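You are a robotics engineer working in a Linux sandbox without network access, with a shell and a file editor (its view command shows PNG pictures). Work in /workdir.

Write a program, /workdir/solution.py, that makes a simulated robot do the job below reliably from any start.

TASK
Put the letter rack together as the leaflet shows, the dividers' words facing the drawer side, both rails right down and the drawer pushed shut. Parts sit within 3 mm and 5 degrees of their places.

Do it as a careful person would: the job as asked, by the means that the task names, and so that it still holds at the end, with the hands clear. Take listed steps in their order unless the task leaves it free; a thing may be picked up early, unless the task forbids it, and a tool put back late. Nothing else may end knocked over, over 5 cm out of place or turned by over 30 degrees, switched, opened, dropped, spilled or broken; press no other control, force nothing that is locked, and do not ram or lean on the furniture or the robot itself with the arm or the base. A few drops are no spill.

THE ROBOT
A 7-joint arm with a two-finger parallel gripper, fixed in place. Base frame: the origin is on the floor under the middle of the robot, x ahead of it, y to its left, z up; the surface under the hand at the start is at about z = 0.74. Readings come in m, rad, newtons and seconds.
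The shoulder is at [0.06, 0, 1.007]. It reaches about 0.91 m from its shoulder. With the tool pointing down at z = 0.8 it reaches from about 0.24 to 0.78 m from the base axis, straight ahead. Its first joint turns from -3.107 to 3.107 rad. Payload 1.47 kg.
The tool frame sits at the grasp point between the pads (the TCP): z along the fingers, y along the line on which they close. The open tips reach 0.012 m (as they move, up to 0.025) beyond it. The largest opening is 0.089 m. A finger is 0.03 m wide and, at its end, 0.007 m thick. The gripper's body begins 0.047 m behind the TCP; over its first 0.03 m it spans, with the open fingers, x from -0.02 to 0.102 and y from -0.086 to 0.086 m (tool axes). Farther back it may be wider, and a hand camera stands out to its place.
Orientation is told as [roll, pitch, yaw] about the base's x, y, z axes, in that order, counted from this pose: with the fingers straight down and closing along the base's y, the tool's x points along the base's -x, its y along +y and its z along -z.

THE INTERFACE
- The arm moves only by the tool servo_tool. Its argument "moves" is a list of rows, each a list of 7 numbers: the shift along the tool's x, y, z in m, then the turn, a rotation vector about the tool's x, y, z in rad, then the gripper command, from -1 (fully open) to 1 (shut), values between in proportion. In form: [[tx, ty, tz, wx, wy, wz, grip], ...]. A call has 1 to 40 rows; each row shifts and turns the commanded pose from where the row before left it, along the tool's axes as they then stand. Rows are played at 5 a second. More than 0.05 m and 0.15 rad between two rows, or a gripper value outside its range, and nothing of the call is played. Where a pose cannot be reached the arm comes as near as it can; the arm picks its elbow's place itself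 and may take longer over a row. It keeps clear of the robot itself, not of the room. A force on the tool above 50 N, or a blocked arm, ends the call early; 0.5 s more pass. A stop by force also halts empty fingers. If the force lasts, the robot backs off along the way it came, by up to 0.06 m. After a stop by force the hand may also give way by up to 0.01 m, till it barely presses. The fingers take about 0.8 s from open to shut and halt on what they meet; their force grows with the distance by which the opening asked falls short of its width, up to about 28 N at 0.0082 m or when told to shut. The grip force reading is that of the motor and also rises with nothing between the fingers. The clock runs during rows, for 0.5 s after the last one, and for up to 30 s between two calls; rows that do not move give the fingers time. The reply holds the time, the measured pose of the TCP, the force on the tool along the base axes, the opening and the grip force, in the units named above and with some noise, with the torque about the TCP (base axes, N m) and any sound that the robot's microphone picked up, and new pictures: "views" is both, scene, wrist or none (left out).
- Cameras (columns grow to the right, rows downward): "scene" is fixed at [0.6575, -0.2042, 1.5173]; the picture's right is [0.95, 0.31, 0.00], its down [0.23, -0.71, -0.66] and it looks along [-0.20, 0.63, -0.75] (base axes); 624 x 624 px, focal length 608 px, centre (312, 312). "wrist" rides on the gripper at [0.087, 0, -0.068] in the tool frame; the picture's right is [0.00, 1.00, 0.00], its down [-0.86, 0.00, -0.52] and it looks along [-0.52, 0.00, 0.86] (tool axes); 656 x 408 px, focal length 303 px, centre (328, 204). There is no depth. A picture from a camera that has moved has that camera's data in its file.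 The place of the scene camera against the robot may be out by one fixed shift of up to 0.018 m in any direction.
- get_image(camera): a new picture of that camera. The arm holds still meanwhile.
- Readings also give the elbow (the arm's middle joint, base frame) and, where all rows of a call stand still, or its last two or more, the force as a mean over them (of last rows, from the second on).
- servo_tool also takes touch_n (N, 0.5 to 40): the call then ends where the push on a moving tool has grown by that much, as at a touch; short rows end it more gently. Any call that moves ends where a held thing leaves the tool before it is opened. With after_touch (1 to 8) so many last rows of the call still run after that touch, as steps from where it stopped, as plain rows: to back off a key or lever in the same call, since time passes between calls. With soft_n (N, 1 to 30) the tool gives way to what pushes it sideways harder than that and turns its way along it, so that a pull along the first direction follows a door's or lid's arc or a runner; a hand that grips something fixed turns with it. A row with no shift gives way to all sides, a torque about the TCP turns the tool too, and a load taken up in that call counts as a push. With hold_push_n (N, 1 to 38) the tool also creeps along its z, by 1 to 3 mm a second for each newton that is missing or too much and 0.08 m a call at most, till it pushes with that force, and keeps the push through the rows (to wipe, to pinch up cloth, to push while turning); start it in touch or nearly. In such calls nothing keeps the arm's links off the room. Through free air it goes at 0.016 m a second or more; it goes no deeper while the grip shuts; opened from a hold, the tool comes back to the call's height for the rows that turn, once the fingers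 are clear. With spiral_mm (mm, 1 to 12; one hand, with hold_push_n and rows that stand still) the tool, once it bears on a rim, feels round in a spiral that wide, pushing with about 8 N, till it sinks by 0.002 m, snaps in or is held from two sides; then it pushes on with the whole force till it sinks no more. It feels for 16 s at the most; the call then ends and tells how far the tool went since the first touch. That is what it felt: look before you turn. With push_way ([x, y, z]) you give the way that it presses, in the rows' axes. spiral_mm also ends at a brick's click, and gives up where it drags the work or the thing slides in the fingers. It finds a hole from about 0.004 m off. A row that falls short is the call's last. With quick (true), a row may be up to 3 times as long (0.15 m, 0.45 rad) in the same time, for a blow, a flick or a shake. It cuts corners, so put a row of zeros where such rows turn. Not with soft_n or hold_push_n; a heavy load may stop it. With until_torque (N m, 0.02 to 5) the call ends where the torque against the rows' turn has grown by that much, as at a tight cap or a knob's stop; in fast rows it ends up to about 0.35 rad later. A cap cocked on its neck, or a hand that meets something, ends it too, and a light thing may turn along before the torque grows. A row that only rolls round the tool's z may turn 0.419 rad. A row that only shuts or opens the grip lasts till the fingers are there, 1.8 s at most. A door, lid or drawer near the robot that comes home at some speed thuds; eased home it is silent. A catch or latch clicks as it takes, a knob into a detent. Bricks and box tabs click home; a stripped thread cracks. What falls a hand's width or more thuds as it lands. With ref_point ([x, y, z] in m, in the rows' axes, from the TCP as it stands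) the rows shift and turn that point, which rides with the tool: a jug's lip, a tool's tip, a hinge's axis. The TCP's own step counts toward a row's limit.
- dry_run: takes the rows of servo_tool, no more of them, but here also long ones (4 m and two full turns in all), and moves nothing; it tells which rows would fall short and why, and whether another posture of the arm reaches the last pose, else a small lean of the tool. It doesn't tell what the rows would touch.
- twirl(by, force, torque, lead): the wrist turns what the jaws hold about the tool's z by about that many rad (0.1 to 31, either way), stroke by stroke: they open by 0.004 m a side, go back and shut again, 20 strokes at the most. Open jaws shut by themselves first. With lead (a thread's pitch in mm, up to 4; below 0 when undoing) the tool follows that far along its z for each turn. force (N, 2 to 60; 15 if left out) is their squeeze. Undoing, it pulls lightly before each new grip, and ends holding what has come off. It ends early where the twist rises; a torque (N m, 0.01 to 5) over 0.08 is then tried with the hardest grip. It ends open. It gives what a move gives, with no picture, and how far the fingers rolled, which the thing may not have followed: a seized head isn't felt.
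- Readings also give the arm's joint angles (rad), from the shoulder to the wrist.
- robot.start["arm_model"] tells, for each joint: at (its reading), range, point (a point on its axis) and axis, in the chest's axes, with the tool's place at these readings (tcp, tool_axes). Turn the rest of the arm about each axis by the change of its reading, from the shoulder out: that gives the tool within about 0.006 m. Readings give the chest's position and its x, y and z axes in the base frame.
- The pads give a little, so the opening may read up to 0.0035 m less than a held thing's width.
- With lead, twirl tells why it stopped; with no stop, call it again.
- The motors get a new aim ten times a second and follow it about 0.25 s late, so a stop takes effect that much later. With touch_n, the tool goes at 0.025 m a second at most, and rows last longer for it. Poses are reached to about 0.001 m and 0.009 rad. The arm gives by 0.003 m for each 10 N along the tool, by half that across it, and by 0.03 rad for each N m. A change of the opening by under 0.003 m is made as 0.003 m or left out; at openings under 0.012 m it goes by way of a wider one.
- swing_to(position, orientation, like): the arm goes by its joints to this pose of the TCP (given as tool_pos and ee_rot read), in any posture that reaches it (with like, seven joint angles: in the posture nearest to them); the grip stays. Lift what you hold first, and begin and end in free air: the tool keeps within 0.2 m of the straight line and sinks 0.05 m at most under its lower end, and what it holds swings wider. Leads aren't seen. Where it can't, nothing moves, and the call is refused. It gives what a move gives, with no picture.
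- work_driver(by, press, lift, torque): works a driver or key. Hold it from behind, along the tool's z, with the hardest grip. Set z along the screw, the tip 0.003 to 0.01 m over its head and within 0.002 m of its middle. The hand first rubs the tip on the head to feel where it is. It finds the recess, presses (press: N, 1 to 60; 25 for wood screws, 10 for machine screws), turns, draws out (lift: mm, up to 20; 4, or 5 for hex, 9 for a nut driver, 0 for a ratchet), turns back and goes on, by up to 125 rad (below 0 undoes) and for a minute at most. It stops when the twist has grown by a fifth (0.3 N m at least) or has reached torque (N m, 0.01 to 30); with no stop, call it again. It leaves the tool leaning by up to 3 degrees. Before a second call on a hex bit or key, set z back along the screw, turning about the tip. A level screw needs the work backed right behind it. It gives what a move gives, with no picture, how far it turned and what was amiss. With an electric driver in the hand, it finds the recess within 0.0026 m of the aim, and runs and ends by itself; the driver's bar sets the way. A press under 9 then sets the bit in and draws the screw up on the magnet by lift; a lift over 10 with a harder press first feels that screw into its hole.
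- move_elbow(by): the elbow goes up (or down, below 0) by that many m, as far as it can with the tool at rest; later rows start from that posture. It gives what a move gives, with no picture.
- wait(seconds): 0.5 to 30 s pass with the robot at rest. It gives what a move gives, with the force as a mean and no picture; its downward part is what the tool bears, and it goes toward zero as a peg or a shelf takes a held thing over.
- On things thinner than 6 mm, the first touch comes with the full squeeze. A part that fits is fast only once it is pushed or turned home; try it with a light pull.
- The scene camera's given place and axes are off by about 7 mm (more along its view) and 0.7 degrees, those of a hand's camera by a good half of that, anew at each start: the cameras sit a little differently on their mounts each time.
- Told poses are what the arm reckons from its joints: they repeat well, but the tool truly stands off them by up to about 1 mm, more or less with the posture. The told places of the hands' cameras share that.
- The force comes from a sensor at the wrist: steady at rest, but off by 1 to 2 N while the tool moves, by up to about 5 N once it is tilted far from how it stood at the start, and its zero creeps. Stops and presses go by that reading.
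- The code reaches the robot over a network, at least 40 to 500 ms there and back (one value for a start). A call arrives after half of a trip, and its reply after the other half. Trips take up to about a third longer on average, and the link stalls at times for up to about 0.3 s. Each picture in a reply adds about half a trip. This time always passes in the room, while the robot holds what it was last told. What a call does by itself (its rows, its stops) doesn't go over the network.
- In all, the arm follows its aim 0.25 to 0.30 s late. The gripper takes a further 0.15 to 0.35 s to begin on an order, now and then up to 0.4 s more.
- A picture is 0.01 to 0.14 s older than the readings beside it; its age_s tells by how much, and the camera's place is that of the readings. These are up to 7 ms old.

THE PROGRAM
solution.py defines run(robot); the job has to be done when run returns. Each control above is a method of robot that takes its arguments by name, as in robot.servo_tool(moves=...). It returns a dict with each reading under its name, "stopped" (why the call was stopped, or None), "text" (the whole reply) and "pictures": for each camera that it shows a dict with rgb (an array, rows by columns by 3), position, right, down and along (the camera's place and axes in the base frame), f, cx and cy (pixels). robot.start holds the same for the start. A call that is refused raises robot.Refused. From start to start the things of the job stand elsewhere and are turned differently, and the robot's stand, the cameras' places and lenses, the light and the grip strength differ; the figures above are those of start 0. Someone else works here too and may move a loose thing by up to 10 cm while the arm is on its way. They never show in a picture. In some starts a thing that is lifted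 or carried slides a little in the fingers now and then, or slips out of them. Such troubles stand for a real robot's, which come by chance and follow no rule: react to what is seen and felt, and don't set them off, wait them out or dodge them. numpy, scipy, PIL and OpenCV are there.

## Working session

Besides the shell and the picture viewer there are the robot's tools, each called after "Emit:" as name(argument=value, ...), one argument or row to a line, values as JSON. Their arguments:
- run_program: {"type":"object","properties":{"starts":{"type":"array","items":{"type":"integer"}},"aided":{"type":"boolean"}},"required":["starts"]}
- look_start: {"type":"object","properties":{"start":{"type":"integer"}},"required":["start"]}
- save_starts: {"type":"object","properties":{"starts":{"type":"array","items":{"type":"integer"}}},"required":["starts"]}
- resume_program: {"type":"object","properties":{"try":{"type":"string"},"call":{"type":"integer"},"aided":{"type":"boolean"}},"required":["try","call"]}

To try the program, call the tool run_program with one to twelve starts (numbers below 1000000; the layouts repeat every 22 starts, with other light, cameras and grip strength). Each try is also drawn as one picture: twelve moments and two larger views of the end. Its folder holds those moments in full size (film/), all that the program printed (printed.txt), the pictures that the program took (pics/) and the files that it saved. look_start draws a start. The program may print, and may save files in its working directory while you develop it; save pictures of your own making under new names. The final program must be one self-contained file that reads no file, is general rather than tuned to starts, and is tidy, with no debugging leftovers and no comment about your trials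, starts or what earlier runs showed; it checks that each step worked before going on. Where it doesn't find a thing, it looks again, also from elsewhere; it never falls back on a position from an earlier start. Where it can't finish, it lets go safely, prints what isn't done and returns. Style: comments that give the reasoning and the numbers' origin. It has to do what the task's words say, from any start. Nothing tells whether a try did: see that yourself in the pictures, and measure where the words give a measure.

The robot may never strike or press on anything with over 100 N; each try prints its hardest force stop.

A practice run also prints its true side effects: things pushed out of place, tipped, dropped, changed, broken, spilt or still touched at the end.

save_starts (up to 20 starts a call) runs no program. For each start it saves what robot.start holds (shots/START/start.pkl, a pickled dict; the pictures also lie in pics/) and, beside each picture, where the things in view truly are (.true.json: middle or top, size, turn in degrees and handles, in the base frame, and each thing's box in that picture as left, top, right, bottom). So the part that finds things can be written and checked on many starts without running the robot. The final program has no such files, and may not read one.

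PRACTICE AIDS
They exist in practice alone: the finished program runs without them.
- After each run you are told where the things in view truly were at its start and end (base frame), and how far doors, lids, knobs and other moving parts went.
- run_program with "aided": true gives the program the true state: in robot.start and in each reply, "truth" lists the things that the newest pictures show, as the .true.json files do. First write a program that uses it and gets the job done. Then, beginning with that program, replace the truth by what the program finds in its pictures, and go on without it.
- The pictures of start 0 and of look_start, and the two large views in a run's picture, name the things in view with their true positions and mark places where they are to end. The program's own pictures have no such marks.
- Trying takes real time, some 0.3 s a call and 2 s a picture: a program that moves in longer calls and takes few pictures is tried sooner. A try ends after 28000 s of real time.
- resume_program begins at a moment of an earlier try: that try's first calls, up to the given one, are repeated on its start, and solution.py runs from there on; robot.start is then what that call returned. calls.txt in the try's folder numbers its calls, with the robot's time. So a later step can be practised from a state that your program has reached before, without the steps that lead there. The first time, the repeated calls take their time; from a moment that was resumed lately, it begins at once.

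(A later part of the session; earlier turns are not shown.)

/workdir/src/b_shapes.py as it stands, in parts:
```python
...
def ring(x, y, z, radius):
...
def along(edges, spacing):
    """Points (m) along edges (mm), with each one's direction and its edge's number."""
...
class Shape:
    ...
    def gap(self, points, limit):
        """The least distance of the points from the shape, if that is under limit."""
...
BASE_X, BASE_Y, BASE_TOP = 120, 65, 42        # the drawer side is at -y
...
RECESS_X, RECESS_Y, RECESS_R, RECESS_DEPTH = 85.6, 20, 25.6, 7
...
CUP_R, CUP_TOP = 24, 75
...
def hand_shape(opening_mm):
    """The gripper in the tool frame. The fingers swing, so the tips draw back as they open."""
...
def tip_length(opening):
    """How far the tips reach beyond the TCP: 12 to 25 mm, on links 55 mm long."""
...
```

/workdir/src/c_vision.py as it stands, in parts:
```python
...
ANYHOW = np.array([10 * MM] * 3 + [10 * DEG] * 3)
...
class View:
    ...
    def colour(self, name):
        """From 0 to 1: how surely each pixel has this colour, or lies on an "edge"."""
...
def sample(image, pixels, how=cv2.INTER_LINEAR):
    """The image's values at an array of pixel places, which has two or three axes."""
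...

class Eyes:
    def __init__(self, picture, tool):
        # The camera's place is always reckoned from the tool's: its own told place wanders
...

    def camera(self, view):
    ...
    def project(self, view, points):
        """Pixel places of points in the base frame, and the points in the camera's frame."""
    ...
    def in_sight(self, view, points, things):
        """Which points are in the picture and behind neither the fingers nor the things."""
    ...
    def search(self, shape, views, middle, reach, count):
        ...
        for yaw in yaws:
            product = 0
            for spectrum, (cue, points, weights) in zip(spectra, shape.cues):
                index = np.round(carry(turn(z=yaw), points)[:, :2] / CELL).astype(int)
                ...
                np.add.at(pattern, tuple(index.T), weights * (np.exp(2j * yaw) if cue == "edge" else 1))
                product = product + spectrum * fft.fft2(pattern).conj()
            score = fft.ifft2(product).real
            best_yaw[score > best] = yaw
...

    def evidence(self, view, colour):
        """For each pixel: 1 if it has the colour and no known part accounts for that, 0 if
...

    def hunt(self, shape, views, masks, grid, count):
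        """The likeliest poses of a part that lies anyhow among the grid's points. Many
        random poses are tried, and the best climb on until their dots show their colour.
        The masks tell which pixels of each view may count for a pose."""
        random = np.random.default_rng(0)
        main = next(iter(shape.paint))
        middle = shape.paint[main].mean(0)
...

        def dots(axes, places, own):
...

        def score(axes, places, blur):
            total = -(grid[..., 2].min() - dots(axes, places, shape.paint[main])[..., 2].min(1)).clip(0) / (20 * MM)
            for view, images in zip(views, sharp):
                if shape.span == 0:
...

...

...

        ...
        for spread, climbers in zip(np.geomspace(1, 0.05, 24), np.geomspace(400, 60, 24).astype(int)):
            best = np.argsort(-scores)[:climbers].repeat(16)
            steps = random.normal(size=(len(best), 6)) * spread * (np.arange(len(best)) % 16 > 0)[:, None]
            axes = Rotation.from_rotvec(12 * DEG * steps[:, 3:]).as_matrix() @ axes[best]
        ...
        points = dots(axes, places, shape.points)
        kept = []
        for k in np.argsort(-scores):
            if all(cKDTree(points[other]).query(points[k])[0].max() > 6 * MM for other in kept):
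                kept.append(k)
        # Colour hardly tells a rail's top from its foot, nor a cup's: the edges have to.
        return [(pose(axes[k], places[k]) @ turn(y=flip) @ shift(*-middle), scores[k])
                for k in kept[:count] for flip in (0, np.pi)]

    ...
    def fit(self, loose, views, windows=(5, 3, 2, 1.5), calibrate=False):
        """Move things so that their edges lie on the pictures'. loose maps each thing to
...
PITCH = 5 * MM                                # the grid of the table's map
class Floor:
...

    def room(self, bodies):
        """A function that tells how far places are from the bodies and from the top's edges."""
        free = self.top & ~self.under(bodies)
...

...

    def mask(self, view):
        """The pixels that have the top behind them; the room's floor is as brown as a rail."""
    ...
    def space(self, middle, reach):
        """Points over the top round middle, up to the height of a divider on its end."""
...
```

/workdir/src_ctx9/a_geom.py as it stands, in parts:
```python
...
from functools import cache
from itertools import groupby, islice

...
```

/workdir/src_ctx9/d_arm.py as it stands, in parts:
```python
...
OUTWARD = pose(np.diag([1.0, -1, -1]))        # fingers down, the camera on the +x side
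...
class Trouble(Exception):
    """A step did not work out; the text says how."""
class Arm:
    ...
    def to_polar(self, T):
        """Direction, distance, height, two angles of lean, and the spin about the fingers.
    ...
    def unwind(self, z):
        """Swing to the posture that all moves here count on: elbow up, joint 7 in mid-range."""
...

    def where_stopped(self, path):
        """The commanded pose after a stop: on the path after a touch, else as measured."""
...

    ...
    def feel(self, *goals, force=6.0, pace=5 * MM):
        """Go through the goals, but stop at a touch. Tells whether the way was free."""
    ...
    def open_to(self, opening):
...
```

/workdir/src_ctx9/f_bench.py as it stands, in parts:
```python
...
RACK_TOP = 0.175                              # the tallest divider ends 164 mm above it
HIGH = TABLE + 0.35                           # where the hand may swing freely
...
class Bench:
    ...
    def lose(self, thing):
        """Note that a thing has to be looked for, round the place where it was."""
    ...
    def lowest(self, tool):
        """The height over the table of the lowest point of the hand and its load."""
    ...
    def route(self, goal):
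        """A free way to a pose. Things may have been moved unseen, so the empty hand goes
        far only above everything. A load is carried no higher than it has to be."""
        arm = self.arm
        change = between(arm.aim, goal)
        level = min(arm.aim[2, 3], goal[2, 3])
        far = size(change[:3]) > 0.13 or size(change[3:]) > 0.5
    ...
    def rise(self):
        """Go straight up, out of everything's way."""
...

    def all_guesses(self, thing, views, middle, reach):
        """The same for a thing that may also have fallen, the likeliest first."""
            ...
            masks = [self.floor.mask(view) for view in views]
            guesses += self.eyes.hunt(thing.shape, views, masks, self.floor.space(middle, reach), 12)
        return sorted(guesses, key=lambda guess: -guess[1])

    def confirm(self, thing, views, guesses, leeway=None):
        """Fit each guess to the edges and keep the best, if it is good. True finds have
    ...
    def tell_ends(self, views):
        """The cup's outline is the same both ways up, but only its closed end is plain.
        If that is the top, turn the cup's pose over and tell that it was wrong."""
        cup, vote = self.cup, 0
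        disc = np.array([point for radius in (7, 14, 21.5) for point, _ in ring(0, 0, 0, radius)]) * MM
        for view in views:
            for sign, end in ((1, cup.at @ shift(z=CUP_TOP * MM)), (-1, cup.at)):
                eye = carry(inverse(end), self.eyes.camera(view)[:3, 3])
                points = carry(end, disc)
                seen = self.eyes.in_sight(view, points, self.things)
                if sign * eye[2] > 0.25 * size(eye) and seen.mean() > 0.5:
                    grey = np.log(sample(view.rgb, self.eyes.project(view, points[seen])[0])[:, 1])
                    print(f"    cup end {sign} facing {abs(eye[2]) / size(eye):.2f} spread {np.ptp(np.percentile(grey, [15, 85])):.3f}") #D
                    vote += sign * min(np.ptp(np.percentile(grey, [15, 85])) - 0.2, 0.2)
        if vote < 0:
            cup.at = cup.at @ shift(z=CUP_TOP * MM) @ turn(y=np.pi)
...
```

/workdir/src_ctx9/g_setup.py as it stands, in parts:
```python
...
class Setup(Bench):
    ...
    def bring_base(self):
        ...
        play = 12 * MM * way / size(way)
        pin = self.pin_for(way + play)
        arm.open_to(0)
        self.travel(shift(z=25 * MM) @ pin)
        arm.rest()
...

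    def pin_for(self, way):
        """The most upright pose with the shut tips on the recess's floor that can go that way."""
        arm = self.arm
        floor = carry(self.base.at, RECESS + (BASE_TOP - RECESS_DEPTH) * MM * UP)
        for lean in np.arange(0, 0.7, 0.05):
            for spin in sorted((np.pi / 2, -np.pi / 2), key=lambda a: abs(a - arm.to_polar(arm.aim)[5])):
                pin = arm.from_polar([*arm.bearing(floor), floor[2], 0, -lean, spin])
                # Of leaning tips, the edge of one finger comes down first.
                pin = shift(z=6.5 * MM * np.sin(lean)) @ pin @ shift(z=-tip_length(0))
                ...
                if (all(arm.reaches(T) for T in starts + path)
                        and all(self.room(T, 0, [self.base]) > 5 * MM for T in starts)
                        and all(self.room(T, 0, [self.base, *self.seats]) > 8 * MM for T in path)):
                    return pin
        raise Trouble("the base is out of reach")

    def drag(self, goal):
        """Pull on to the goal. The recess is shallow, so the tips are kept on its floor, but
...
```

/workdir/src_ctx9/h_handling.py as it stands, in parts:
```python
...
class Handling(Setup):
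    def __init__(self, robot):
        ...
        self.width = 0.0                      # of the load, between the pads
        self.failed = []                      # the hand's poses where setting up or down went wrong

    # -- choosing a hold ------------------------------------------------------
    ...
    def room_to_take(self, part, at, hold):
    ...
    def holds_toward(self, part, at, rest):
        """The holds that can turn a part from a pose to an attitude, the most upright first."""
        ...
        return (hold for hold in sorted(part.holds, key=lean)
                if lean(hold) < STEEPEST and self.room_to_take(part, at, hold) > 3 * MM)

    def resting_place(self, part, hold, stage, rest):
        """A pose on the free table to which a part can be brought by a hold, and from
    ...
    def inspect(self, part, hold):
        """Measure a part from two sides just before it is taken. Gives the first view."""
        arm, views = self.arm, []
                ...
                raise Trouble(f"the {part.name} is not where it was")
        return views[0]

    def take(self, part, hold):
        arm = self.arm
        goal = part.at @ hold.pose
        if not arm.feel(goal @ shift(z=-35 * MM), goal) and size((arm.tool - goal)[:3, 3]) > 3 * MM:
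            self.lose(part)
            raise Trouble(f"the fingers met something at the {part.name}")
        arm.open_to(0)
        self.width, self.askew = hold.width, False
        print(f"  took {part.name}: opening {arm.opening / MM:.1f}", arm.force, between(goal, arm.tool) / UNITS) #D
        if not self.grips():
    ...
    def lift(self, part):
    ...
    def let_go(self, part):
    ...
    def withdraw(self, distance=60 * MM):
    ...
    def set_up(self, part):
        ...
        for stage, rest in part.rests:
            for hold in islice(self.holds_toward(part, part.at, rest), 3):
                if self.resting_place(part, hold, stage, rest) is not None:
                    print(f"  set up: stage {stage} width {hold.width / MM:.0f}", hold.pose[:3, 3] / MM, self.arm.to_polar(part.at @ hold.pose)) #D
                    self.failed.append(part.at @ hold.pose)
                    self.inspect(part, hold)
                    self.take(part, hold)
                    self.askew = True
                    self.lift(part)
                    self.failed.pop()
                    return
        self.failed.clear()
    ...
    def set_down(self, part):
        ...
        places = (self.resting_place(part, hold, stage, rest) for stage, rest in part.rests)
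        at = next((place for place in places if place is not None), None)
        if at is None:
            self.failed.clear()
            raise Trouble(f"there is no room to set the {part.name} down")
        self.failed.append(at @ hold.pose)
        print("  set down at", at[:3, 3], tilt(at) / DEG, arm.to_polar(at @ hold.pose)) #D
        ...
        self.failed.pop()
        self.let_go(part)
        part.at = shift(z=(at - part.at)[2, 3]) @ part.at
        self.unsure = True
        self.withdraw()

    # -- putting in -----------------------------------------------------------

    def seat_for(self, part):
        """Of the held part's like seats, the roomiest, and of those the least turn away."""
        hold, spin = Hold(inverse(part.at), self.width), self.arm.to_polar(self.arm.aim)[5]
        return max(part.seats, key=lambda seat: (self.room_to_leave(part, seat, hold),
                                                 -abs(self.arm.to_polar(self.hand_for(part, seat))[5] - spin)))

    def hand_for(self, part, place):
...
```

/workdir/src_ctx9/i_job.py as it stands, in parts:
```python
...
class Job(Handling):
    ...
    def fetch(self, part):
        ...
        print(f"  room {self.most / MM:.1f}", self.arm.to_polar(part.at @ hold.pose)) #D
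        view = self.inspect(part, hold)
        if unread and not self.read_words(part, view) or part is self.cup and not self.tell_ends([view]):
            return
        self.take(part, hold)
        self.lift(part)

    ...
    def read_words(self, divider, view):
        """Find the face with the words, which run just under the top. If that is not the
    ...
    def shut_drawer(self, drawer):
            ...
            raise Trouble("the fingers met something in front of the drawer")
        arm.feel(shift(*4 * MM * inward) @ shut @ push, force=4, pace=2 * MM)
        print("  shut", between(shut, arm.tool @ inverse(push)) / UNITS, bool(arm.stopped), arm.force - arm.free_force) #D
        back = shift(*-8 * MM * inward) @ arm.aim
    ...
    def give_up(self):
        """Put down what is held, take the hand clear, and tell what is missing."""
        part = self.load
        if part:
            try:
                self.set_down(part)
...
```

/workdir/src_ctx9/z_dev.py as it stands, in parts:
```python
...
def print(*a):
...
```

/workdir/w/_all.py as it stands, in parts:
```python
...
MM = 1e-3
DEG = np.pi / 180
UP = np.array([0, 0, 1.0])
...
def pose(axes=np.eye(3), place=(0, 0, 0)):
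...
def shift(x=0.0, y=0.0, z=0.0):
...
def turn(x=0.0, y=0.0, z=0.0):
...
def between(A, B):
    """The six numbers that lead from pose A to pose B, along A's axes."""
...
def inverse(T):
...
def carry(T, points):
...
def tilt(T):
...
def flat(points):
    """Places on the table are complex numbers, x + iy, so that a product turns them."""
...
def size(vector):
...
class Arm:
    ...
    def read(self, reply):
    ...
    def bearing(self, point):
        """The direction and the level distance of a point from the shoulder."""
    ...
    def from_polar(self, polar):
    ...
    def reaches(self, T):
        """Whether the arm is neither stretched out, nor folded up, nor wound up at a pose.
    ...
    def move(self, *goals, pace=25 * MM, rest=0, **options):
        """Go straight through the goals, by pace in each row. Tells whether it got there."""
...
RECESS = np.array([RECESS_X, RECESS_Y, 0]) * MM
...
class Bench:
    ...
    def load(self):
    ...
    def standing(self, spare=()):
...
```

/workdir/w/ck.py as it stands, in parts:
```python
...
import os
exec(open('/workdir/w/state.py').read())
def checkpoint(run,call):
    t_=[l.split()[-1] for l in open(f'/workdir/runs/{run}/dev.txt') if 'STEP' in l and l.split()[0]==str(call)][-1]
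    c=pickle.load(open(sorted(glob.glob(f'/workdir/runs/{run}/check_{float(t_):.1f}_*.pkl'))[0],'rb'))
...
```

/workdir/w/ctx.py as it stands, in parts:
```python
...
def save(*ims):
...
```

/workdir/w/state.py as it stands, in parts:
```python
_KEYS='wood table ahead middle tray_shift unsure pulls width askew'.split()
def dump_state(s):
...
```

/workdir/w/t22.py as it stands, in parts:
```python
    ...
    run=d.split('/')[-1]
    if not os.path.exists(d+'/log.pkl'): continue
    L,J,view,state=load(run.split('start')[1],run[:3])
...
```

```bash
cd /workdir/w && cat > t21.py <<'E'
from ck import *
L,J,view,state=checkpoint('028_start107',168)
views=[view(c) for c in (171,173,175)]
t=J.rails[1]
best=[]
for yaw in (46,226):
  for a in range(-130,131,10):
    t.at=shift(.635,.271,.753)@turn(z=yaw*DEG)@turn(x=a*DEG)@shift(z=-.02)
    best.append((J.eyes.fit({t:ANYHOW/3},views,(6,4,3,2,1.5))[0],yaw,a,t.at))
best.sort(key=lambda b:-b[0]); print([(round(b[0],2),*b[1:3]) for b in best[:4]])
T=t.at=best[0][3]; print(tilt(T)/DEG,carry(T,[0,0,.02]))
ims=[overlay(J.eyes,v,[t],3,True) for v in views]
t.at=None
g=J.eyes.hunt(t.shape,views,[J.floor.mask(v) for v in views],J.floor.space(t.last,.2),12)
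for G,s in g[::2]: print(round(s,2),((carry(G,[0,0,.02])-carry(T,[0,0,.02]))/MM).round(),round(np.degrees(np.arccos(abs(G[:3,1]@T[:3,1])))),round(np.degrees(np.arccos(abs(G[:3,0]@T[:3,0])))))
for v in views:
    for col,own in [*t.shape.paint.items(),('brown',t.shape.halo)]:
        e=cv2.GaussianBlur(np.minimum(J.eyes.evidence(v,col),J.floor.mask(v)),(0,0),1.1)
        print(col,sample(e,J.eyes.project(v,carry(T,own))[0]).mean().round(2),end=' ')
    print()
t.at=g[0][0]; ims+=[overlay(J.eyes,v,[t],3,True) for v in views]
save(*ims)
E
python t21.py
```

```text
[(np.float64(0.86), 46, -120), (np.float64(0.85), 46, -130), (np.float64(0.84), 226, 120), (np.float64(0.84), 226, 130)]
122.28429644777734 [0.636 0.271 0.754]
0.55 [-138.  -41.   49.] 65 60
0.55 [-136.  -41.   50.] 64 60
0.55 [-133.  -46.   49.] 52 61
0.54 [-126.  -43.   49.] 57 49
0.54 [-133.  -46.   48.] 55 59
0.54 [-135.  -41.   53.] 66 59
0.54 [-130.  -46.   45.] 58 53
0.54 [-137.  -40.   51.] 60 60
0.54 [-135.  -45.   47.] 49 61
0.53 [-136.  -41.   43.] 42 52
0.53 [-134.  -39.   56.] 63 59
0.53 [-137.  -44.   47.] 42 59
brown 0.11 edge 0.58 brown -0.5 
brown 0.76 edge 0.87 brown -0.68 
brown 0.85 edge 0.92 brown -0.46 
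```

View /workdir/w/o.png

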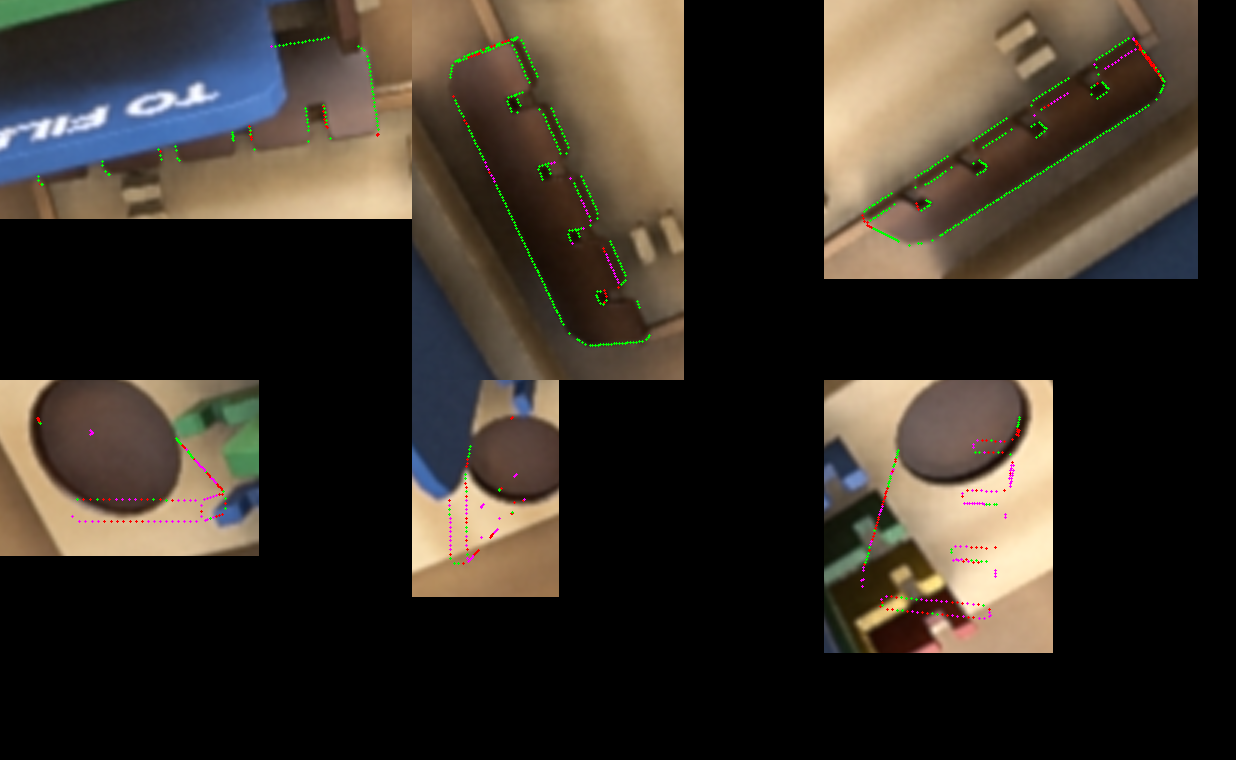

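```bash
cd /workdir/w && python - <<'E'
from ed import sub
sub('c_vision.py','''    def hunt(self, shape, views, masks, grid, count):
        """The likeliest poses of a part that lies anyhow among the grid's points. Many
        random poses are tried, and the best climb on until their dots show their colour.
        The masks tell which pixels of each view may count for a pose."""
        random = np.random.default_rng(0)
''','''    def hunt(self, shape, views, masks, grid, sunk, count):
        """The likeliest poses of a part that lies anyhow among the grid's points. Many
        random poses are tried, and the best climb on until their dots show their colour.
        The masks tell which pixels of each view may count for a pose, and sunk tells
        how deep points lie in something solid."""
        random = np.random.default_rng(0)
''')
sub('c_vision.py','''            total = -(grid[..., 2].min() - dots(axes, places, shape.paint[main])[..., 2].min(1)).clip(0) / (20 * MM)
''','''            total = -sunk(dots(axes, places, shape.paint[main])).max(1).clip(0) / (20 * MM)
''')
sub('c_vision.py','''            best = np.argsort(-scores)[:climbers].repeat(16)
''','''            best = spread_out(scores, places, 0.002)[:climbers].repeat(16)
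''')
sub('c_vision.py','''        kept = []
        for k in np.argsort(-scores):
            if all(cKDTree(points[other]).query(points[k])[0].max() > 6 * MM for other in kept):
                kept.append(k)
''','''        kept = []
        for k in np.argsort(-scores):
            if all(cKDTree(points[other]).query(points[k])[0].max() > 6 * MM for other in kept):
                kept.append(k)
        kept = np.array(kept)[spread_out(scores[kept], places[kept], 0.02)]
''')
sub('c_vision.py','''class Eyes:
''','''def spread_out(scores, places, handicap):
    """An order by score, less a handicap for each better one in the same 50 mm square.
    That keeps one false patch from drawing a whole search to itself."""
    squares = np.round(flat(places) / 0.05)
    ranks = np.zeros(len(scores))
    for square in np.unique(squares):
        ranks[squares == square] = np.argsort(np.argsort(-scores[squares == square]))
    return np.argsort(handicap * ranks - scores)


class Eyes:
''')
sub('f_bench.py','''            guesses += self.eyes.hunt(thing.shape, views, masks, self.floor.space(middle, reach), 12)
''','''            guesses += self.eyes.hunt(thing.shape, views, masks, self.floor.space(middle, reach), self.sunk, 12)
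''')
sub('f_bench.py','''    def all_guesses(self''','''    def sunk(self, points):
        """How deep points lie under the table's top, or in the base below its slots' depth."""
        depth = self.table - points[..., 2]
        if self.base.at is None:
            return depth
        return np.maximum(depth, -self.base.shape.bounds.gap(carry(inverse(self.base.at), points)) - 5 * MM)

    def all_guesses(self''')
sub('f_bench.py','or in the base below its slots\' depth.','or more than 5 mm inside the base.')
E
python t15.py
```

```text
25 54  drawer: [0.66 0.66 0.63 0.36] 0.73 0.91 (38, 35) 9s
25 81  drawer: [0.67 0.64 0.51 0.38] 0.74 0.90 (38, 36) 9s
25 108  drawer: [0.69 0.62 0.38 0.36] 0.76 0.91 (38, 36) 8s
26 37  drawer: [0.5  0.48 0.1  0.1 ] 0.56 0.88 (11, 7) 6s
36 48  drawer: [0.44 0.38 0.37 0.37] 0.52 0.85 (10, 15) 9s
33 80  drawer: [0.51 0.49 0.47 0.45] 0.60 0.84 (0, 46) 9s
29 59  drawer: [0.51 0.5  0.42 0.4 ] 0.60 0.86 (0, 6) 8s
23 47  drawer: [0.52 0.41 0.1  0.09] 0.58 0.89 (0, 0) 6s
23 108  pen cup: [0.56 0.5  0.5  0.35] 0.57 0.97 (30, 13) 8s
23 136  pen cup: [0.55 0.31 0.2  0.15] 0.57 0.97 (29, 12) 6s
33 154  pen cup: [0.52 0.41 0.41 0.34] 0.62 0.84 (22, 14) 6s
31 396  pen cup: [0.4  0.24 0.22 0.22] 0.41 0.96 (23, 23) 12s
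31 413  pen cup: [0.2  0.2  0.19 0.18] 0.34 0.58 False 13s
108 327  pen cup: [0.78 0.75 0.19 0.15] 0.83 0.93 (88, 30) 5s
107 175  second rail: [0.62 0.6  0.59 0.44] 0.73 0.85 (122, 25) 10s
107 202  second rail: [0.63 0.59 0.59 0.45] 0.74 0.84 (122, 25) 10s
108 218  first rail: [0.57 0.49 0.44 0.41] 0.65 0.87 (0, 6) 10s
26 270  first rail: [0.67 0.66 0.62 0.53] 0.73 0.91 (91, 74) 9s
23 282  first rail: [0.61 0.61 0.53 0.43] 0.71 0.86 (34, 68) 10s
23 316  first rail: [0.59 0.58 0.54 0.41] 0.71 0.83 (35, 68) 9s
23 55  blue divider: [0.79 0.78 0.75 0.69] 0.89 0.88 (118, 94) 11s
23 70  green divider: [0.4  0.37 0.34 0.19] 0.54 0.73 (10, 8) 10s
26 127  red divider: [0.89 0.86 0.84 0.75] 0.95 0.93 (84, 16) 9s
28 97  green divider: [0.93 0.91 0.6  0.25] 0.98 0.95 (99, 25) 11s
28 297  first rail: [0.56 0.47 0.44 0.42] 0.63 0.89 (8, 13) 10s
28 377  second rail: [0.52 0.51 0.48 0.46] 0.61 0.85 (1, 6) 8s
30 154  green divider: [0.88 0.86 0.27 0.26] 0.99 0.89 (115, 54) 10s
31 196  first rail: [0.74 0.69 0.64 0.64] 0.78 0.95 (0, 0) 10s
27 71  blue divider: [0.61 0.61 0.53 0.4 ] 0.75 0.81 (90, 3) 11s
```

```bash
cd /workdir/w && grep -H "found pen cup" ../runs/0*/dev.txt | sed 's/.*runs.//; s/\[.*\]//' | cut -c1-110; cat > t26.py <<'E'
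from ck import *
import re
ims=[];rows=[]
for d in sorted(glob.glob('/workdir/runs/02[0-9]_start*')):
    run=d.split('/')[-1]; txt=open(d+'/dev.txt').read()
    calls=[int(m) for m in re.findall(r'(\d+)   found pen cup',txt)]
    if run[:3]=='028': calls+=[int(m) for m in re.findall(r'(\d+)     cup end',txt)][-1:]*(run[-1] in '0378')
    if not calls or not os.path.exists(d+'/log.pkl'): continue
    L,J,view,state=load(run.split('start')[1],run[:3])
    for c in calls:
        fs=[f for f in L['fits'] if f['call']==c and 'pen cup' in f['loose']]
        f=max(fs,key=lambda f:f['q'][0]); J.eyes.mount=f['mount']; T=f['after']['pen cup'][0]
        for vc in f['views']:
            v=view(vc)
            for sign,end in ((1,T@shift(z=CUP_TOP*MM)),(-1,T)):
                eye=carry(inverse(end),J.eyes.camera(v)[:3,3]); fac=sign*eye[2]/size(eye)
                if fac<.25: continue
                g=np.stack(np.meshgrid(np.arange(-27,27.1,.5),np.arange(-27,27.1,.5),[0.]),-1)[:,:,0]*MM
                patch=sample(v.rgb,J.eyes.project(v,carry(end,g))[0]); rows.append((run,c,fac,patch,sample(v.raw,J.eyes.project(v,carry(end,g))[0])))
pickle.dump(rows,open('ends.pkl','wb'))
for k,(run,c,fac,p,raw) in enumerate(rows):
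    im=np.ascontiguousarray(raw.clip(0,255).astype(np.uint8)); cv2.putText(im,'%d %.2f'%(k,fac),(2,10),0,.35,(0,0,255)); ims.append(im)
save(*ims)
E
python t26.py
```

```text
018_start24/dev.txt:233   found pen cup  2.2625615270222e-05
018_start24/dev.txt:244   found pen cup  2.9003760393386813e-05
018_start24/dev.txt:255   found pen cup  3.609044363361846e-05
018_start24/dev.txt:266   found pen cup  4.9077783392803553e-05
024_start31/dev.txt:396   found pen cup  90.3587098263603 156.8138305395696
024_start31/dev.txt:413   found pen cup  90.2994060355572 156.9251179274553
024_start31/dev.txt:430   found pen cup  90.4284348711628 156.99390671906468
024_start31/dev.txt:447   found pen cup  90.46125091554713 156.96441652033647
024_start31/dev.txt:464   found pen cup  90.61916261371128 156.90265481136694
024_start31/dev.txt:481   found pen cup  90.71023756790541 157.00519527834155
024_start31/dev.txt:498   found pen cup  90.65874740656609 156.97149925449648
027_start23/dev.txt:121   found pen cup  15.729298457537343 50.39785998630509
027_start23/dev.txt:136   found pen cup  13.335300092308543 29.04484068164725
027_start26/dev.txt:105   found pen cup  7.781436358207716 0.3575695611011388
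027_start33/dev.txt:154   found pen cup  14.290320097068431 21.968455152111236
027_start36/dev.txt:109   found pen cup  7.156183315458753 0.40140894934490595
028_start108/dev.txt:327   found pen cup  30.047372194086485 88.47534116481461
```

View /workdir/w/o.png

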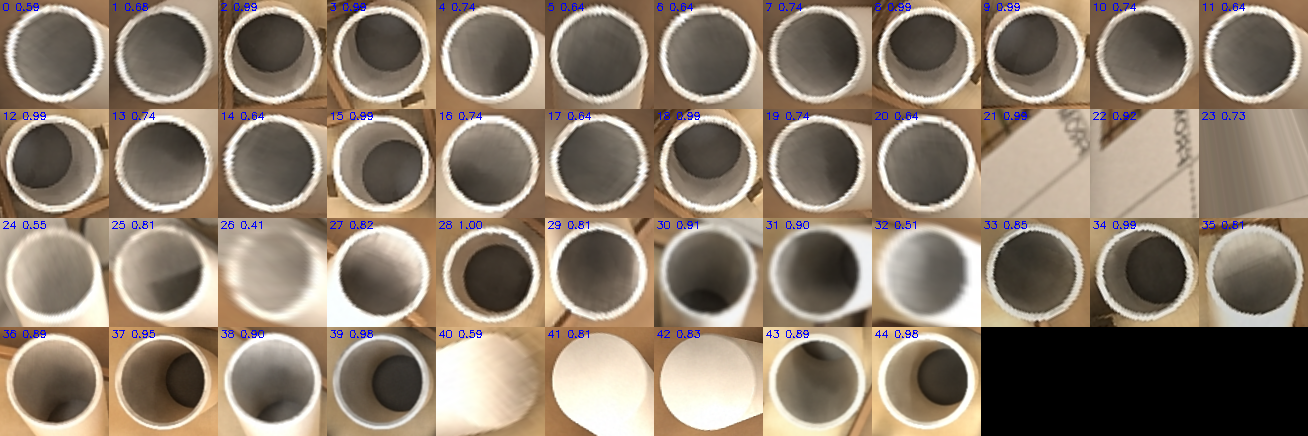

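```bash
cd /workdir/w && cat > t27.py <<'E'
from ctx import *
rows=pickle.load(open('ends.pkl','rb'))
g=np.arange(-27,27.1,.5); r=np.hypot(*np.meshgrid(g,g))
print(' '.join('%d:%.2f'%(k,np.log(p[...,1])[abs(r-22.3)<.3].mean()-np.log(p[...,1])[abs(r-16)<.3].mean()) for k,(run,c,fac,p,raw) in enumerate(rows)))
E
python t27.py
```

```text
0:0.84 1:0.86 2:1.04 3:0.99 4:0.91 5:0.97 6:0.93 7:0.95 8:1.00 9:0.93 10:0.94 11:0.94 12:0.95 13:0.92 14:0.92 15:0.88 16:0.86 17:0.92 18:0.94 19:0.97 20:0.94 21:-0.13 22:-0.16 23:0.00 24:0.43 25:0.75 26:0.23 27:0.67 28:1.16 29:0.99 30:1.14 31:1.04 32:0.53 33:1.11 34:1.22 35:0.63 36:0.89 37:1.17 38:0.78 39:1.02 40:-0.04 41:-0.02 42:-0.02 43:0.92 44:1.04
```

```bash
cd /workdir && grep -l "dry_run" runs/*/calls.txt | head; grep -h -i "would\|dry" runs/00*/printed.txt | cut -c1-300 | head -12
```

```text
runs/005_start19/calls.txt
runs/019_start31/calls.txt
runs/025_start22/calls.txt
runs/025_start23/calls.txt
{'stopped': None, 'text': 'would fall short: row 1 (row 1: the arm is stretched; short by 0.264 m and 0.0 rad; no clear posture reaches the last pose from here)', 'would fall short': 'row 1 (row 1: the arm is stretched; short by 0.264 m and 0.0 rad; no clear posture reaches the last pose from here)'
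{'stopped': None, 'text': 'would fall short: row 1 (row 1: joint 7 at its end (1 is at the shoulder); short by 0.002 m and 0.855 rad; another posture of the arm reaches the last pose)', 'would fall short': 'row 1 (row 1: joint 7 at its end (1 is at the shoulder); short by 0.002 m and 0.855 rad; anot
```

```bash
cd /workdir && grep -h "'text'" runs/005_start19/printed.txt | cut -c1-420 | head -8; ls runs/025_start22 runs/026_start*/ | head -20; grep -h "" runs/025_start22/printed.txt | head -5 | cut -c1-300
```

```text
{'stopped': None, 'text': 'would fall short: row 1 (row 1: the arm is stretched; short by 0.264 m and 0.0 rad; no clear posture reaches the last pose from here)', 'would fall short': 'row 1 (row 1: the arm is stretched; short by 0.264 m and 0.0 rad; no clear posture reaches the last pose from here)', 'pictures': {}}
{'stopped': None, 'text': 'would fall short: row 1 (row 1: joint 7 at its end (1 is at the shoulder); short by 0.002 m and 0.855 rad; another posture of the arm reaches the last pose)', 'would fall short': 'row 1 (row 1: joint 7 at its end (1 is at the shoulder); short by 0.002 m and 0.855 rad; another posture of the arm reaches the last pose)', 'pictures': {}}
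runs/025_start22:
calls.txt
dev.txt
film
film.png
log.pkl
pics
printed.txt
reach.pkl
solution.py

runs/026_start22/:
calls.txt
check_572.8_4370.pkl
dev.txt
film
film.png
log.pkl
pics
printed.txt
```

```bash
cd /workdir/w && python - <<'E'
from ed import sub
sub('f_bench.py','''        """The cup's outline is the same both ways up, but only its closed end is plain.
        If that is the top, turn the cup's pose over and tell that it was wrong."""
        cup, vote = self.cup, 0
        disc = np.array([point for radius in (7, 14, 21.5) for point, _ in ring(0, 0, 0, radius)]) * MM
''','''        """The cup's outline is the same both ways up, but at its open end the rim is a quarter
        brighter than the middle, or more. If that is not the top, turn the cup's pose over
        and tell that it was wrong."""
        cup, vote = self.cup, 0
        rings = np.array([point for radius in (CUP_R - 1.7, 16) for point, _ in ring(0, 0, 0, radius)]) * MM
''')
sub('f_bench.py','''                points = carry(end, disc)
                seen = self.eyes.in_sight(view, points, self.things)
                if sign * eye[2] > 0.25 * size(eye) and seen.mean() > 0.5:
                    grey = np.log(sample(view.rgb, self.eyes.project(view, points[seen])[0])[:, 1])
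                    print(f"    cup end {sign} facing {abs(eye[2]) / size(eye):.2f} spread {np.ptp(np.percentile(grey, [15, 85])):.3f}") #D
                    vote += sign * min(np.ptp(np.percentile(grey, [15, 85])) - 0.2, 0.2)
''','''                points = carry(end, rings)
                seen = self.eyes.in_sight(view, points, self.things).reshape(2, -1).all(0)
                if sign * eye[2] > 0.25 * size(eye) and seen.mean() > 0.5:
                    rim, middle = sample(view.rgb, self.eyes.project(view, points)[0])[:, 1].reshape(2, -1)
                    print(f"    cup end {sign} facing {abs(eye[2]) / size(eye):.2f} rim {np.log(rim / middle)[seen].mean():.3f}") #D
                    vote += sign * np.clip(np.log(rim / middle)[seen].mean() - 0.1, -0.15, 0.15)
''')
sub('d_arm.py','''    def where_stopped(self, path):''','''    def can_follow(self, path):
        """Ask, without moving, whether the joints allow a path from the present posture."""
        marks = [self.aim, *path[::-1][::1 + len(path) // 40][::-1]]
        rows = [[*between(a, b).tolist(), self.grip] for a, b in zip(marks, marks[1:])]
        return not self.robot.dry_run(moves=rows).get("would fall short")

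    def where_stopped(self, path):''')
sub('f_bench.py','''        arm = self.arm
        for wary, stretch in groupby(self.route(goal), lambda T: bool(self.load) or self.lowest(T) < RACK_TOP):
''','''        arm, path = self.arm, self.route(goal)
        if path and not arm.can_follow(path):
            # Leaning far out and back again, the wrist can flip over; a swing undoes that.
            print("  UNWIND", np.array(arm.reply["joint angles"]), arm.to_polar(goal)) #D
            self.rise()
            arm.unwind(HIGH)
            path = self.route(goal)
            if not arm.can_follow(path):
                raise Trouble("the arm's joints do not allow the way")
        for wary, stretch in groupby(path, lambda T: bool(self.load) or self.lowest(T) < RACK_TOP):
''')
sub('h_handling.py','''        self.failed = []                      # the hand's poses where setting up or down went wrong
''','''        self.fetched = False                  # whether it was taken to be put in, or only to be set up
        self.refuge = None                    # where it can be set down if no better place is found
        self.failed = []                      # the hand's poses where setting up or down went wrong
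''')
sub('h_handling.py','''                        and self.room_to_take(part, at, hold) > 3 * MM
''','''                        and self.room_to_take(part, at, hold) > (1 if part.held else 3) * MM
''')
sub('h_handling.py','''        """Measure a part from two sides just before it is taken. Gives the first view."""''','''        """Measure a part from two sides just before it is taken. Gives the views."""''')
sub('h_handling.py','''        return views[0]

    def take(self, part, hold):
        arm = self.arm
        goal = part.at @ hold.pose
        if not arm.feel(goal @ shift(z=-35 * MM), goal) and size((arm.tool - goal)[:3, 3]) > 3 * MM:
            self.lose(part)
            raise Trouble(f"the fingers met something at the {part.name}")
        arm.open_to(0)
        self.width, self.askew = hold.width, False
''','''        return views

    def take(self, part, hold, run_up=35 * MM):
        arm = self.arm
        goal = part.at @ hold.pose
        if not arm.feel(goal @ shift(z=-run_up), goal) and size((arm.tool - goal)[:3, 3]) > 3 * MM:
            self.lose(part)
            raise Trouble(f"the fingers met something at the {part.name}")
        arm.open_to(0)
        self.width, self.refuge, self.askew = hold.width, part.at, False
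''')
sub('h_handling.py','''            for hold in islice(self.holds_toward(part, part.at, rest), 3):
                if self.resting_place(part, hold, stage, rest) is not None:
''','''            for hold in islice(self.holds_toward(part, part.at, rest), 8):
                place = self.resting_place(part, hold, stage, rest)
                if place is not None:
''')
sub('h_handling.py','''                    self.inspect(part, hold)
                    self.take(part, hold)
                    self.askew = True
                    self.lift(part)
                    self.failed.pop()
''','''                    views = self.inspect(part, hold)
                    if part is not self.cup or self.tell_ends(views):
                        self.take(part, hold)
                        self.refuge, self.askew, self.fetched = place, True, False
                        self.lift(part)
                    self.failed.pop()
''')
sub('h_handling.py','''        at = next((place for place in places if place is not None), None)
        if at is None:
            self.failed.clear()
            raise Trouble(f"there is no room to set the {part.name} down")
''','''        at = next((place for place in places if place is not None), self.refuge)
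''')
sub('h_handling.py','''        self.let_go(part)
        part.at = shift(z=(at - part.at)[2, 3]) @ part.at
        self.unsure = True
        self.withdraw()
''','''        self.let_go(part)
        sag = (part.at - at)[2, 3]
        part.at = shift(z=-sag) @ part.at
        if not by_edges:
            # Between the open fingers a board settles but cannot fall; a new grip steadies it.
            self.take(part, hold, run_up=0)
            if self.fetched and abs(sag) > 2 * MM:
                # It had only slid, and now it is held as it should be.
                return self.lift(part)
            self.let_go(part)
        self.unsure = True
        self.withdraw()
''')
sub('i_job.py','''        view = self.inspect(part, hold)
        if unread and not self.read_words(part, view) or part is self.cup and not self.tell_ends([view]):
            return
        self.take(part, hold)
''','''        views = self.inspect(part, hold)
        if unread and not self.read_words(part, views[0]) or part is self.cup and not self.tell_ends(views):
            return
        self.take(part, hold)
        self.fetched = True
''')
sub('i_job.py','''        arm.feel(shift(*4 * MM * inward) @ shut @ push, force=4, pace=2 * MM)
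''','''        # The jolt of getting it going may end a push early. The base slides at about 10 N.
        home = shift(*4 * MM * inward) @ shut @ push
        for force in (4, 5, 7):
            if (home - arm.tool)[:3, 3] @ inward > 5.5 * MM:
                arm.feel(home, force=force, pace=2 * MM)
''')
sub('i_job.py','''        part = self.load
        if part:
            try:''','''        part, self.fetched = self.load, False
        if part:
            try:''')
s=open('state.py').read().replace("width askew'","width askew fetched refuge'"); open('state.py','w').write(s)
E
grep -n "def shift_tray" -A14 ../src/i_job.py | grep -n take; cat > t28.py <<'E'
from ck import *
for run,c in (('028_start101',193),('028_start101',215),('028_start101',319)):
    L,J,view,state=checkpoint(run,c); p=J.dividers[1]
    t0=time.time()
    hs=list(J.holds_toward(p,p.at,p.rests[0][1]))
    print(c,len(hs),[(round(max(tilt(T@h.pose@OUTWARD) for T in (p.at,p.rests[0][1]))/DEG),J.resting_place(p,h,0,p.rests[0][1]) is not None) for h in hs[:10]],time.time()-t0)
L,J,view,state=checkpoint('028_start107',168)
t=J.rails[1]; views=[view(c) for c in (171,173,175)]
J.confirm(t,views,J.all_guesses(t,views,t.last,.2),ANYHOW)
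for stage,rest in t.rests: print(stage,len(list(J.holds_toward(t,t.at,rest))))
E
python t28.py
```

```text
6:62-        hold = max(holds, key=lambda each: (self.room_to_take(handle, handle.at, each),
9:65-        self.take(handle, hold)
193 1 [(64, False)] 0.5962653160095215
215 1 [(64, False)] 0.49562549591064453
319 2 [(63, False), (64, False)] 0.9938056468963623
  confirm second rail: [0.62 0.6  0.59 0.44] 0.73 0.85
0 0
1 0
1 0
2 0
2 0
```

```bash
cd /workdir/w && grep -n "TRAY_BLOCK\|\"pale\"" ../src/*.py | cut -c1-120; python - <<'E'
from ed import sub
sub('g_setup.py','''        pin = self.pin_for(way + play)
        arm.open_to(0)
''','''        floor = carry(base.at, RECESS + (BASE_TOP - RECESS_DEPTH) * MM * UP)
        pin = self.pin_for(base, floor, way + play)
        if pin is None:
            raise Trouble("the base is out of reach")
        arm.open_to(0)
''')
sub('g_setup.py','''    def pin_for(self, way):
        """The most upright pose with the shut tips on the recess's floor that can go that way."""
        arm = self.arm
        floor = carry(self.base.at, RECESS + (BASE_TOP - RECESS_DEPTH) * MM * UP)
        for lean in np.arange(0, 0.7, 0.05):
            for spin in sorted((np.pi / 2, -np.pi / 2), key=lambda a: abs(a - arm.to_polar(arm.aim)[5])):
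                pin = arm.from_polar([*arm.bearing(floor), floor[2], 0, -lean, spin])
''','''    def pin_for(self, thing, point, way):
        """The most upright pose with the shut tips on a thing's point that can go that way."""
        arm = self.arm
        for lean in np.arange(0, 0.7, 0.05):
            for spin in sorted((np.pi / 2, -np.pi / 2), key=lambda a: abs(a - arm.to_polar(arm.aim)[5])):
                pin = arm.from_polar([*arm.bearing(point), point[2], 0, -lean, spin])
''')
sub('g_setup.py','''                        and all(self.room(T, 0, [self.base]) > 5 * MM for T in starts)
                        and all(self.room(T, 0, [self.base, *self.seats]) > 8 * MM for T in path)):
                    return pin
        raise Trouble("the base is out of reach")
''','''                        and all(self.room(T, 0, [thing]) > 4 * MM for T in starts)
                        and all(self.room(T, 0, [thing, *thing.riders]) > 4 * MM for T in path)):
                    return pin
        return None
''')
sub('h_handling.py','''        self.failed.clear()
        self.lose(part)
        raise Trouble(f"the hand cannot get at the {part.name}")
''','''        self.failed.clear()
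        self.slide_out(part)
        self.lose(part)
        raise Trouble(f"the hand could not get at the {part.name}")

    def slides(self, part):
        """The level shifts that nothing blocks, those first that bring a part out into the open."""
        others = self.standing([part])
        room = self.floor.room([(t.at, t.shape) for t in others])
        skin = carry(part.at, part.shape.skin)

        def gap(way):
            return min(t.shape.gap(carry(inverse(t.at), skin + way), 0) for t in others)

        found = []
        for angle in np.arange(24) * 15 * DEG:
            for length in np.arange(10, 170, 10) * MM:
                way = carry(turn(z=angle), [length, 0, 0])
                if gap(way) < gap(0) - 1.5 * MM or not self.floor.bears(flat(skin.mean(0) + 1.2 * way)):
                    break
                out = self.arm.bearing(skin.mean(0) + way)[1]
                merit = (room(flat(skin + way)).clip(0, 50 * MM).mean() - 0.3 * max(0, abs(out - 0.48) - 0.1)
                         - 0.1 * abs(length - 50 * MM))
                found += [(merit, way)] * int(length > 25 * MM)
        return [way for _, way in sorted(found, key=lambda entry: -entry[0])]

    def slide_out(self, part):
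        """Where no hold can be had, press on a part with the shut tips and draw it along."""
        arm, skin = self.arm, carry(part.at, part.shape.skin)
        point = skin[np.argmax(skin[:, 2] - 2 * size((skin - skin.mean(0))[:, :2]))]
        for way in self.slides(part)[:40]:
            pin = self.pin_for(part, point, way)
            if pin is not None:
                print("  slide out", way / MM, arm.to_polar(pin)) #D
                arm.open_to(0)
                self.travel(shift(z=25 * MM) @ pin)
                arm.rest()
                arm.feel(shift(z=-10 * MM) @ pin, force=3, pace=2 * MM)
                arm.move(shift(*way) @ arm.aim, pace=2.5 * MM, hold_push_n=4, touch_n=12)
                print("  slid", (arm.tool - pin)[:3, 3] / MM, arm.stopped, arm.force - arm.free_force) #D
                arm.aim = arm.tool
                part.at = shift(*(arm.tool - pin)[:2, 3]) @ part.at
                return
''')
sub('c_vision.py','''    def room(self, bodies):
        """A function that tells how far''','''    def bears(self, place):
        """Whether a place is on the top."""
        cell = (place - flat(self.points[0, 0])) / PITCH
        return ndimage.map_coordinates(self.top, [[cell.real], [cell.imag]], order=0)[0]

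    def room(self, bodies):
        """A function that tells how far''')
E
cat > t28.py <<'E'
from ck import *
L,J,view,state=checkpoint('028_start107',168)
t=J.rails[1]; views=[view(c) for c in (171,173,175)]
J.confirm(t,views,J.all_guesses(t,views,t.last,.2),ANYHOW)
t0=time.time(); S=J.slides(t); print(len(S),time.time()-t0)
skin = carry(t.at, t.shape.skin); point = skin[np.argmax(skin[:, 2] - 2 * size((skin - skin.mean(0))[:, :2]))]
for w in S[:8]: print(w/MM,J.pin_for(t,point,w) is not None)
save(plan(J,[(shift(*S[0])@t.at,t.shape,(0,255,0))],3))
E
python t28.py
```

```text
../src/b_shapes.py:106:TRAY_BLOCK = 18                               # the top of the block that holds the dividers
../src/b_shapes.py:193:            colour_cue("pale", oblong(xs + 3 * wall, ys + 3 * wall, TRAY_FLOOR), 0.3),
../src/b_shapes.py:194:            colour_cue("pale", oblong(xs - wall, ys - wall, TRAY_FLOOR), -0.3)]
../src/c_vision.py:16:           "pale": [(-2, 0, 0, 0.07), (1, 0, 0, -0.35), (0, -1, 0, -0.22)],
  confirm second rail: [0.62 0.6  0.59 0.44] 0.73 0.85
34 0.11235952377319336
[-113.137 -113.137    0.   ] False
[-106.066 -106.066    0.   ] False
[-98.995 -98.995   0.   ] False
[-91.924 -91.924   0.   ] False
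[-49.497 -49.497   0.   ] False
[-56.569 -56.569   0.   ] False
[-63.64 -63.64   0.  ] False
[-42.426 -42.426   0.   ] False
```

View /workdir/w/o.png

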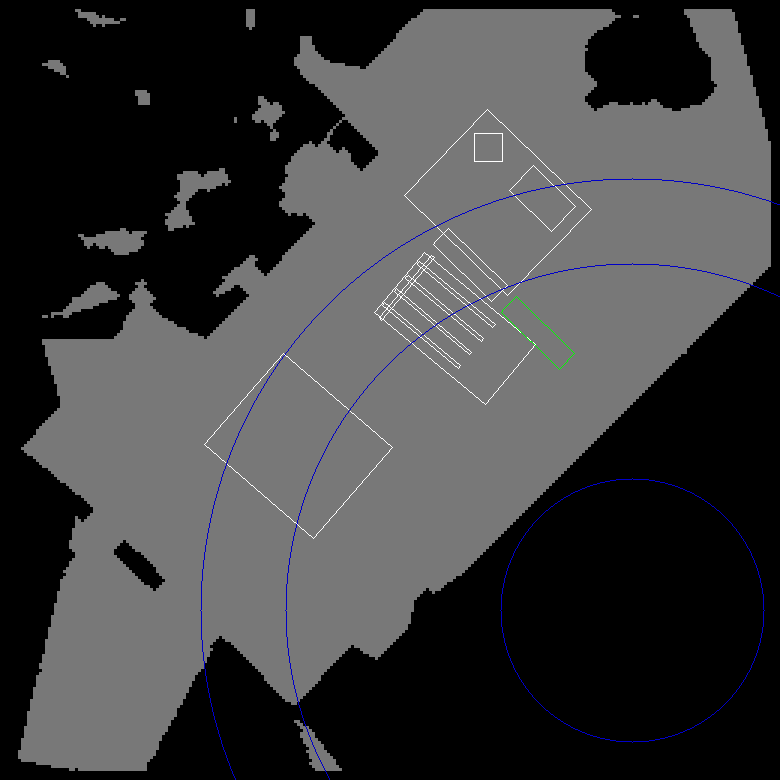

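```bash
cd /workdir/w && python - <<'E'
from ed import sub
import re
s=open('../src/g_setup.py').read()
a=s.index('    def pin_for(self'); b=s.index('    def drag(self')
s=s[:a]+'''    def pins(self, thing, point, attitudes):
        """The hand's poses, at the given leans and spins, with the shut tips on a thing's point."""
        for attitude in attitudes:
            pin = self.arm.from_polar([*self.arm.bearing(point), point[2], *attitude]) @ shift(z=-tip_length(0))
            # Of leaning tips, one edge comes down first.
            pin = shift(z=point[2] - carry(pin, hand_shape(0).skin)[:, 2].min()) @ pin
            if self.clear_run(pin, 25 * MM * UP, [thing]):
                yield pin

    def clear_run(self, pin, way, spare):
        """Whether the shut hand can go straight on from a pose, past all but the spared things."""
        path = (shift(*share * way) @ pin for share in np.linspace(0, 1, 2 + int(size(way) / 0.025)))
        return all(self.arm.reaches(T) and self.room(T, 0, spare) > 4 * MM for T in path)

'''+s[b:]
open('../src/g_setup.py','w').write(s)
sub('g_setup.py','''        pin = self.pin_for(base, floor, way + play)
''','''        spins = sorted((np.pi / 2, -np.pi / 2), key=lambda spin: abs(spin - arm.to_polar(arm.aim)[5]))
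        pins = self.pins(base, floor, [(0, -lean, spin) for lean in np.arange(0, 0.7, 0.05) for spin in spins])
        pin = next((pin for pin in pins if self.clear_run(pin, way + play, [base, *self.seats])), None)
''')
sub('h_handling.py','''        for way in self.slides(part)[:40]:
            pin = self.pin_for(part, point, way)
            if pin is not None:
''','''        leans = sorted(product(np.arange(-3, 4) * 0.2, repeat=2), key=size)
        pins = list(islice(self.pins(part, point, [(*lean, spin) for lean in leans for spin in range(-2, 3)]), 30))
        for way, pin in product(self.slides(part)[:30], pins):
            if self.clear_run(pin, way, [part]):
''')
sub('a_geom.py','from itertools import groupby, islice','from itertools import groupby, islice, product')
s=open('../src/c_vision.py').read()
s=s.replace("product = 0\n","overlap = 0\n").replace("product = product + spectrum","overlap = overlap + spectrum").replace("fft.ifft2(product)","fft.ifft2(overlap)")
open('../src/c_vision.py','w').write(s)
sub('b_shapes.py','TRAY_BLOCK = 18                               # the top of the block that holds the dividers\n','')
E
cd .. && python build.py && echo '028_start107 168' > w/resume.txt; grep -n "" runs/028_start107/calls.txt | sed -n '168,172p' | cut -c1-100;  grep -n "" runs/028_start108/calls.txt | sed -n '319,322p' | cut -c1-100
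```

```text
168:168 531.8 s servo_tool
169:169 534.0 s servo_tool
170:170 537.7 s servo_tool
171:171 539.1 s servo_tool
172:172 543.7 s servo_tool
319:319 983.1 s servo_tool
320:320 985.3 s servo_tool
321:321 987.3 s servo_tool
322:322 991.8 s servo_tool
```

Emit:
resume_program(
  try="028_start107",
  call=168,
)

```text
start 107: the program ran to its end; ended at 1115 s after 210 calls; force stops 0; side effects: none; picture: runs/029_start107/film.png
truly, at the start (base frame, m): letter rack base middle [0.591, 0.392, 0.761], turned -138.0 degrees; red divider middle [0.325, 0.556, 0.784], turned -41.0 degrees; yellow divider middle [0.289, 0.515, 0.794], turned -41.0 degrees; green divider middle [0.397, 0.639, 0.804], turned -41.0 degrees; blue divider middle [0.361, 0.598, 0.814], turned -41.0 degrees; notched rail middle [0.682, 0.267, 0.766], turned 46.0 degrees; notched rail middle [0.718, 0.233, 0.766], turned 46.0 degrees; pen cup middle [0.831, 0.242, 0.783], turned -44.0 degrees; stamp drawer middle [0.745, 0.153, 0.759], turned -44.0 degrees; divider tray middle [0.351, 0.586, 0.749], turned -41.0 degrees
truly, at the end (base frame, m): letter rack base middle [0.528, 0.299, 0.761], turned -130.0 degrees; red divider middle [0.515, 0.354, 0.807], turned -129.0 degrees; yellow divider middle [0.538, 0.335, 0.817], turned -129.0 degrees; green divider middle [0.562, 0.316, 0.827], turned -129.0 degrees; blue divider middle [0.585, 0.297, 0.837], turned -129.0 degrees; notched rail middle [0.604, 0.253, 0.743], turned 49.0 degrees; notched rail middle [0.594, 0.379, 0.802], turned -39.0 degrees; pen cup middle [0.831, 0.237, 0.783], turned -42.0 degrees; stamp drawer middle [0.748, 0.145, 0.759], turned -42.0 degrees; divider tray middle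 [0.336, 0.559, 0.749], turned -41.0 degrees
```

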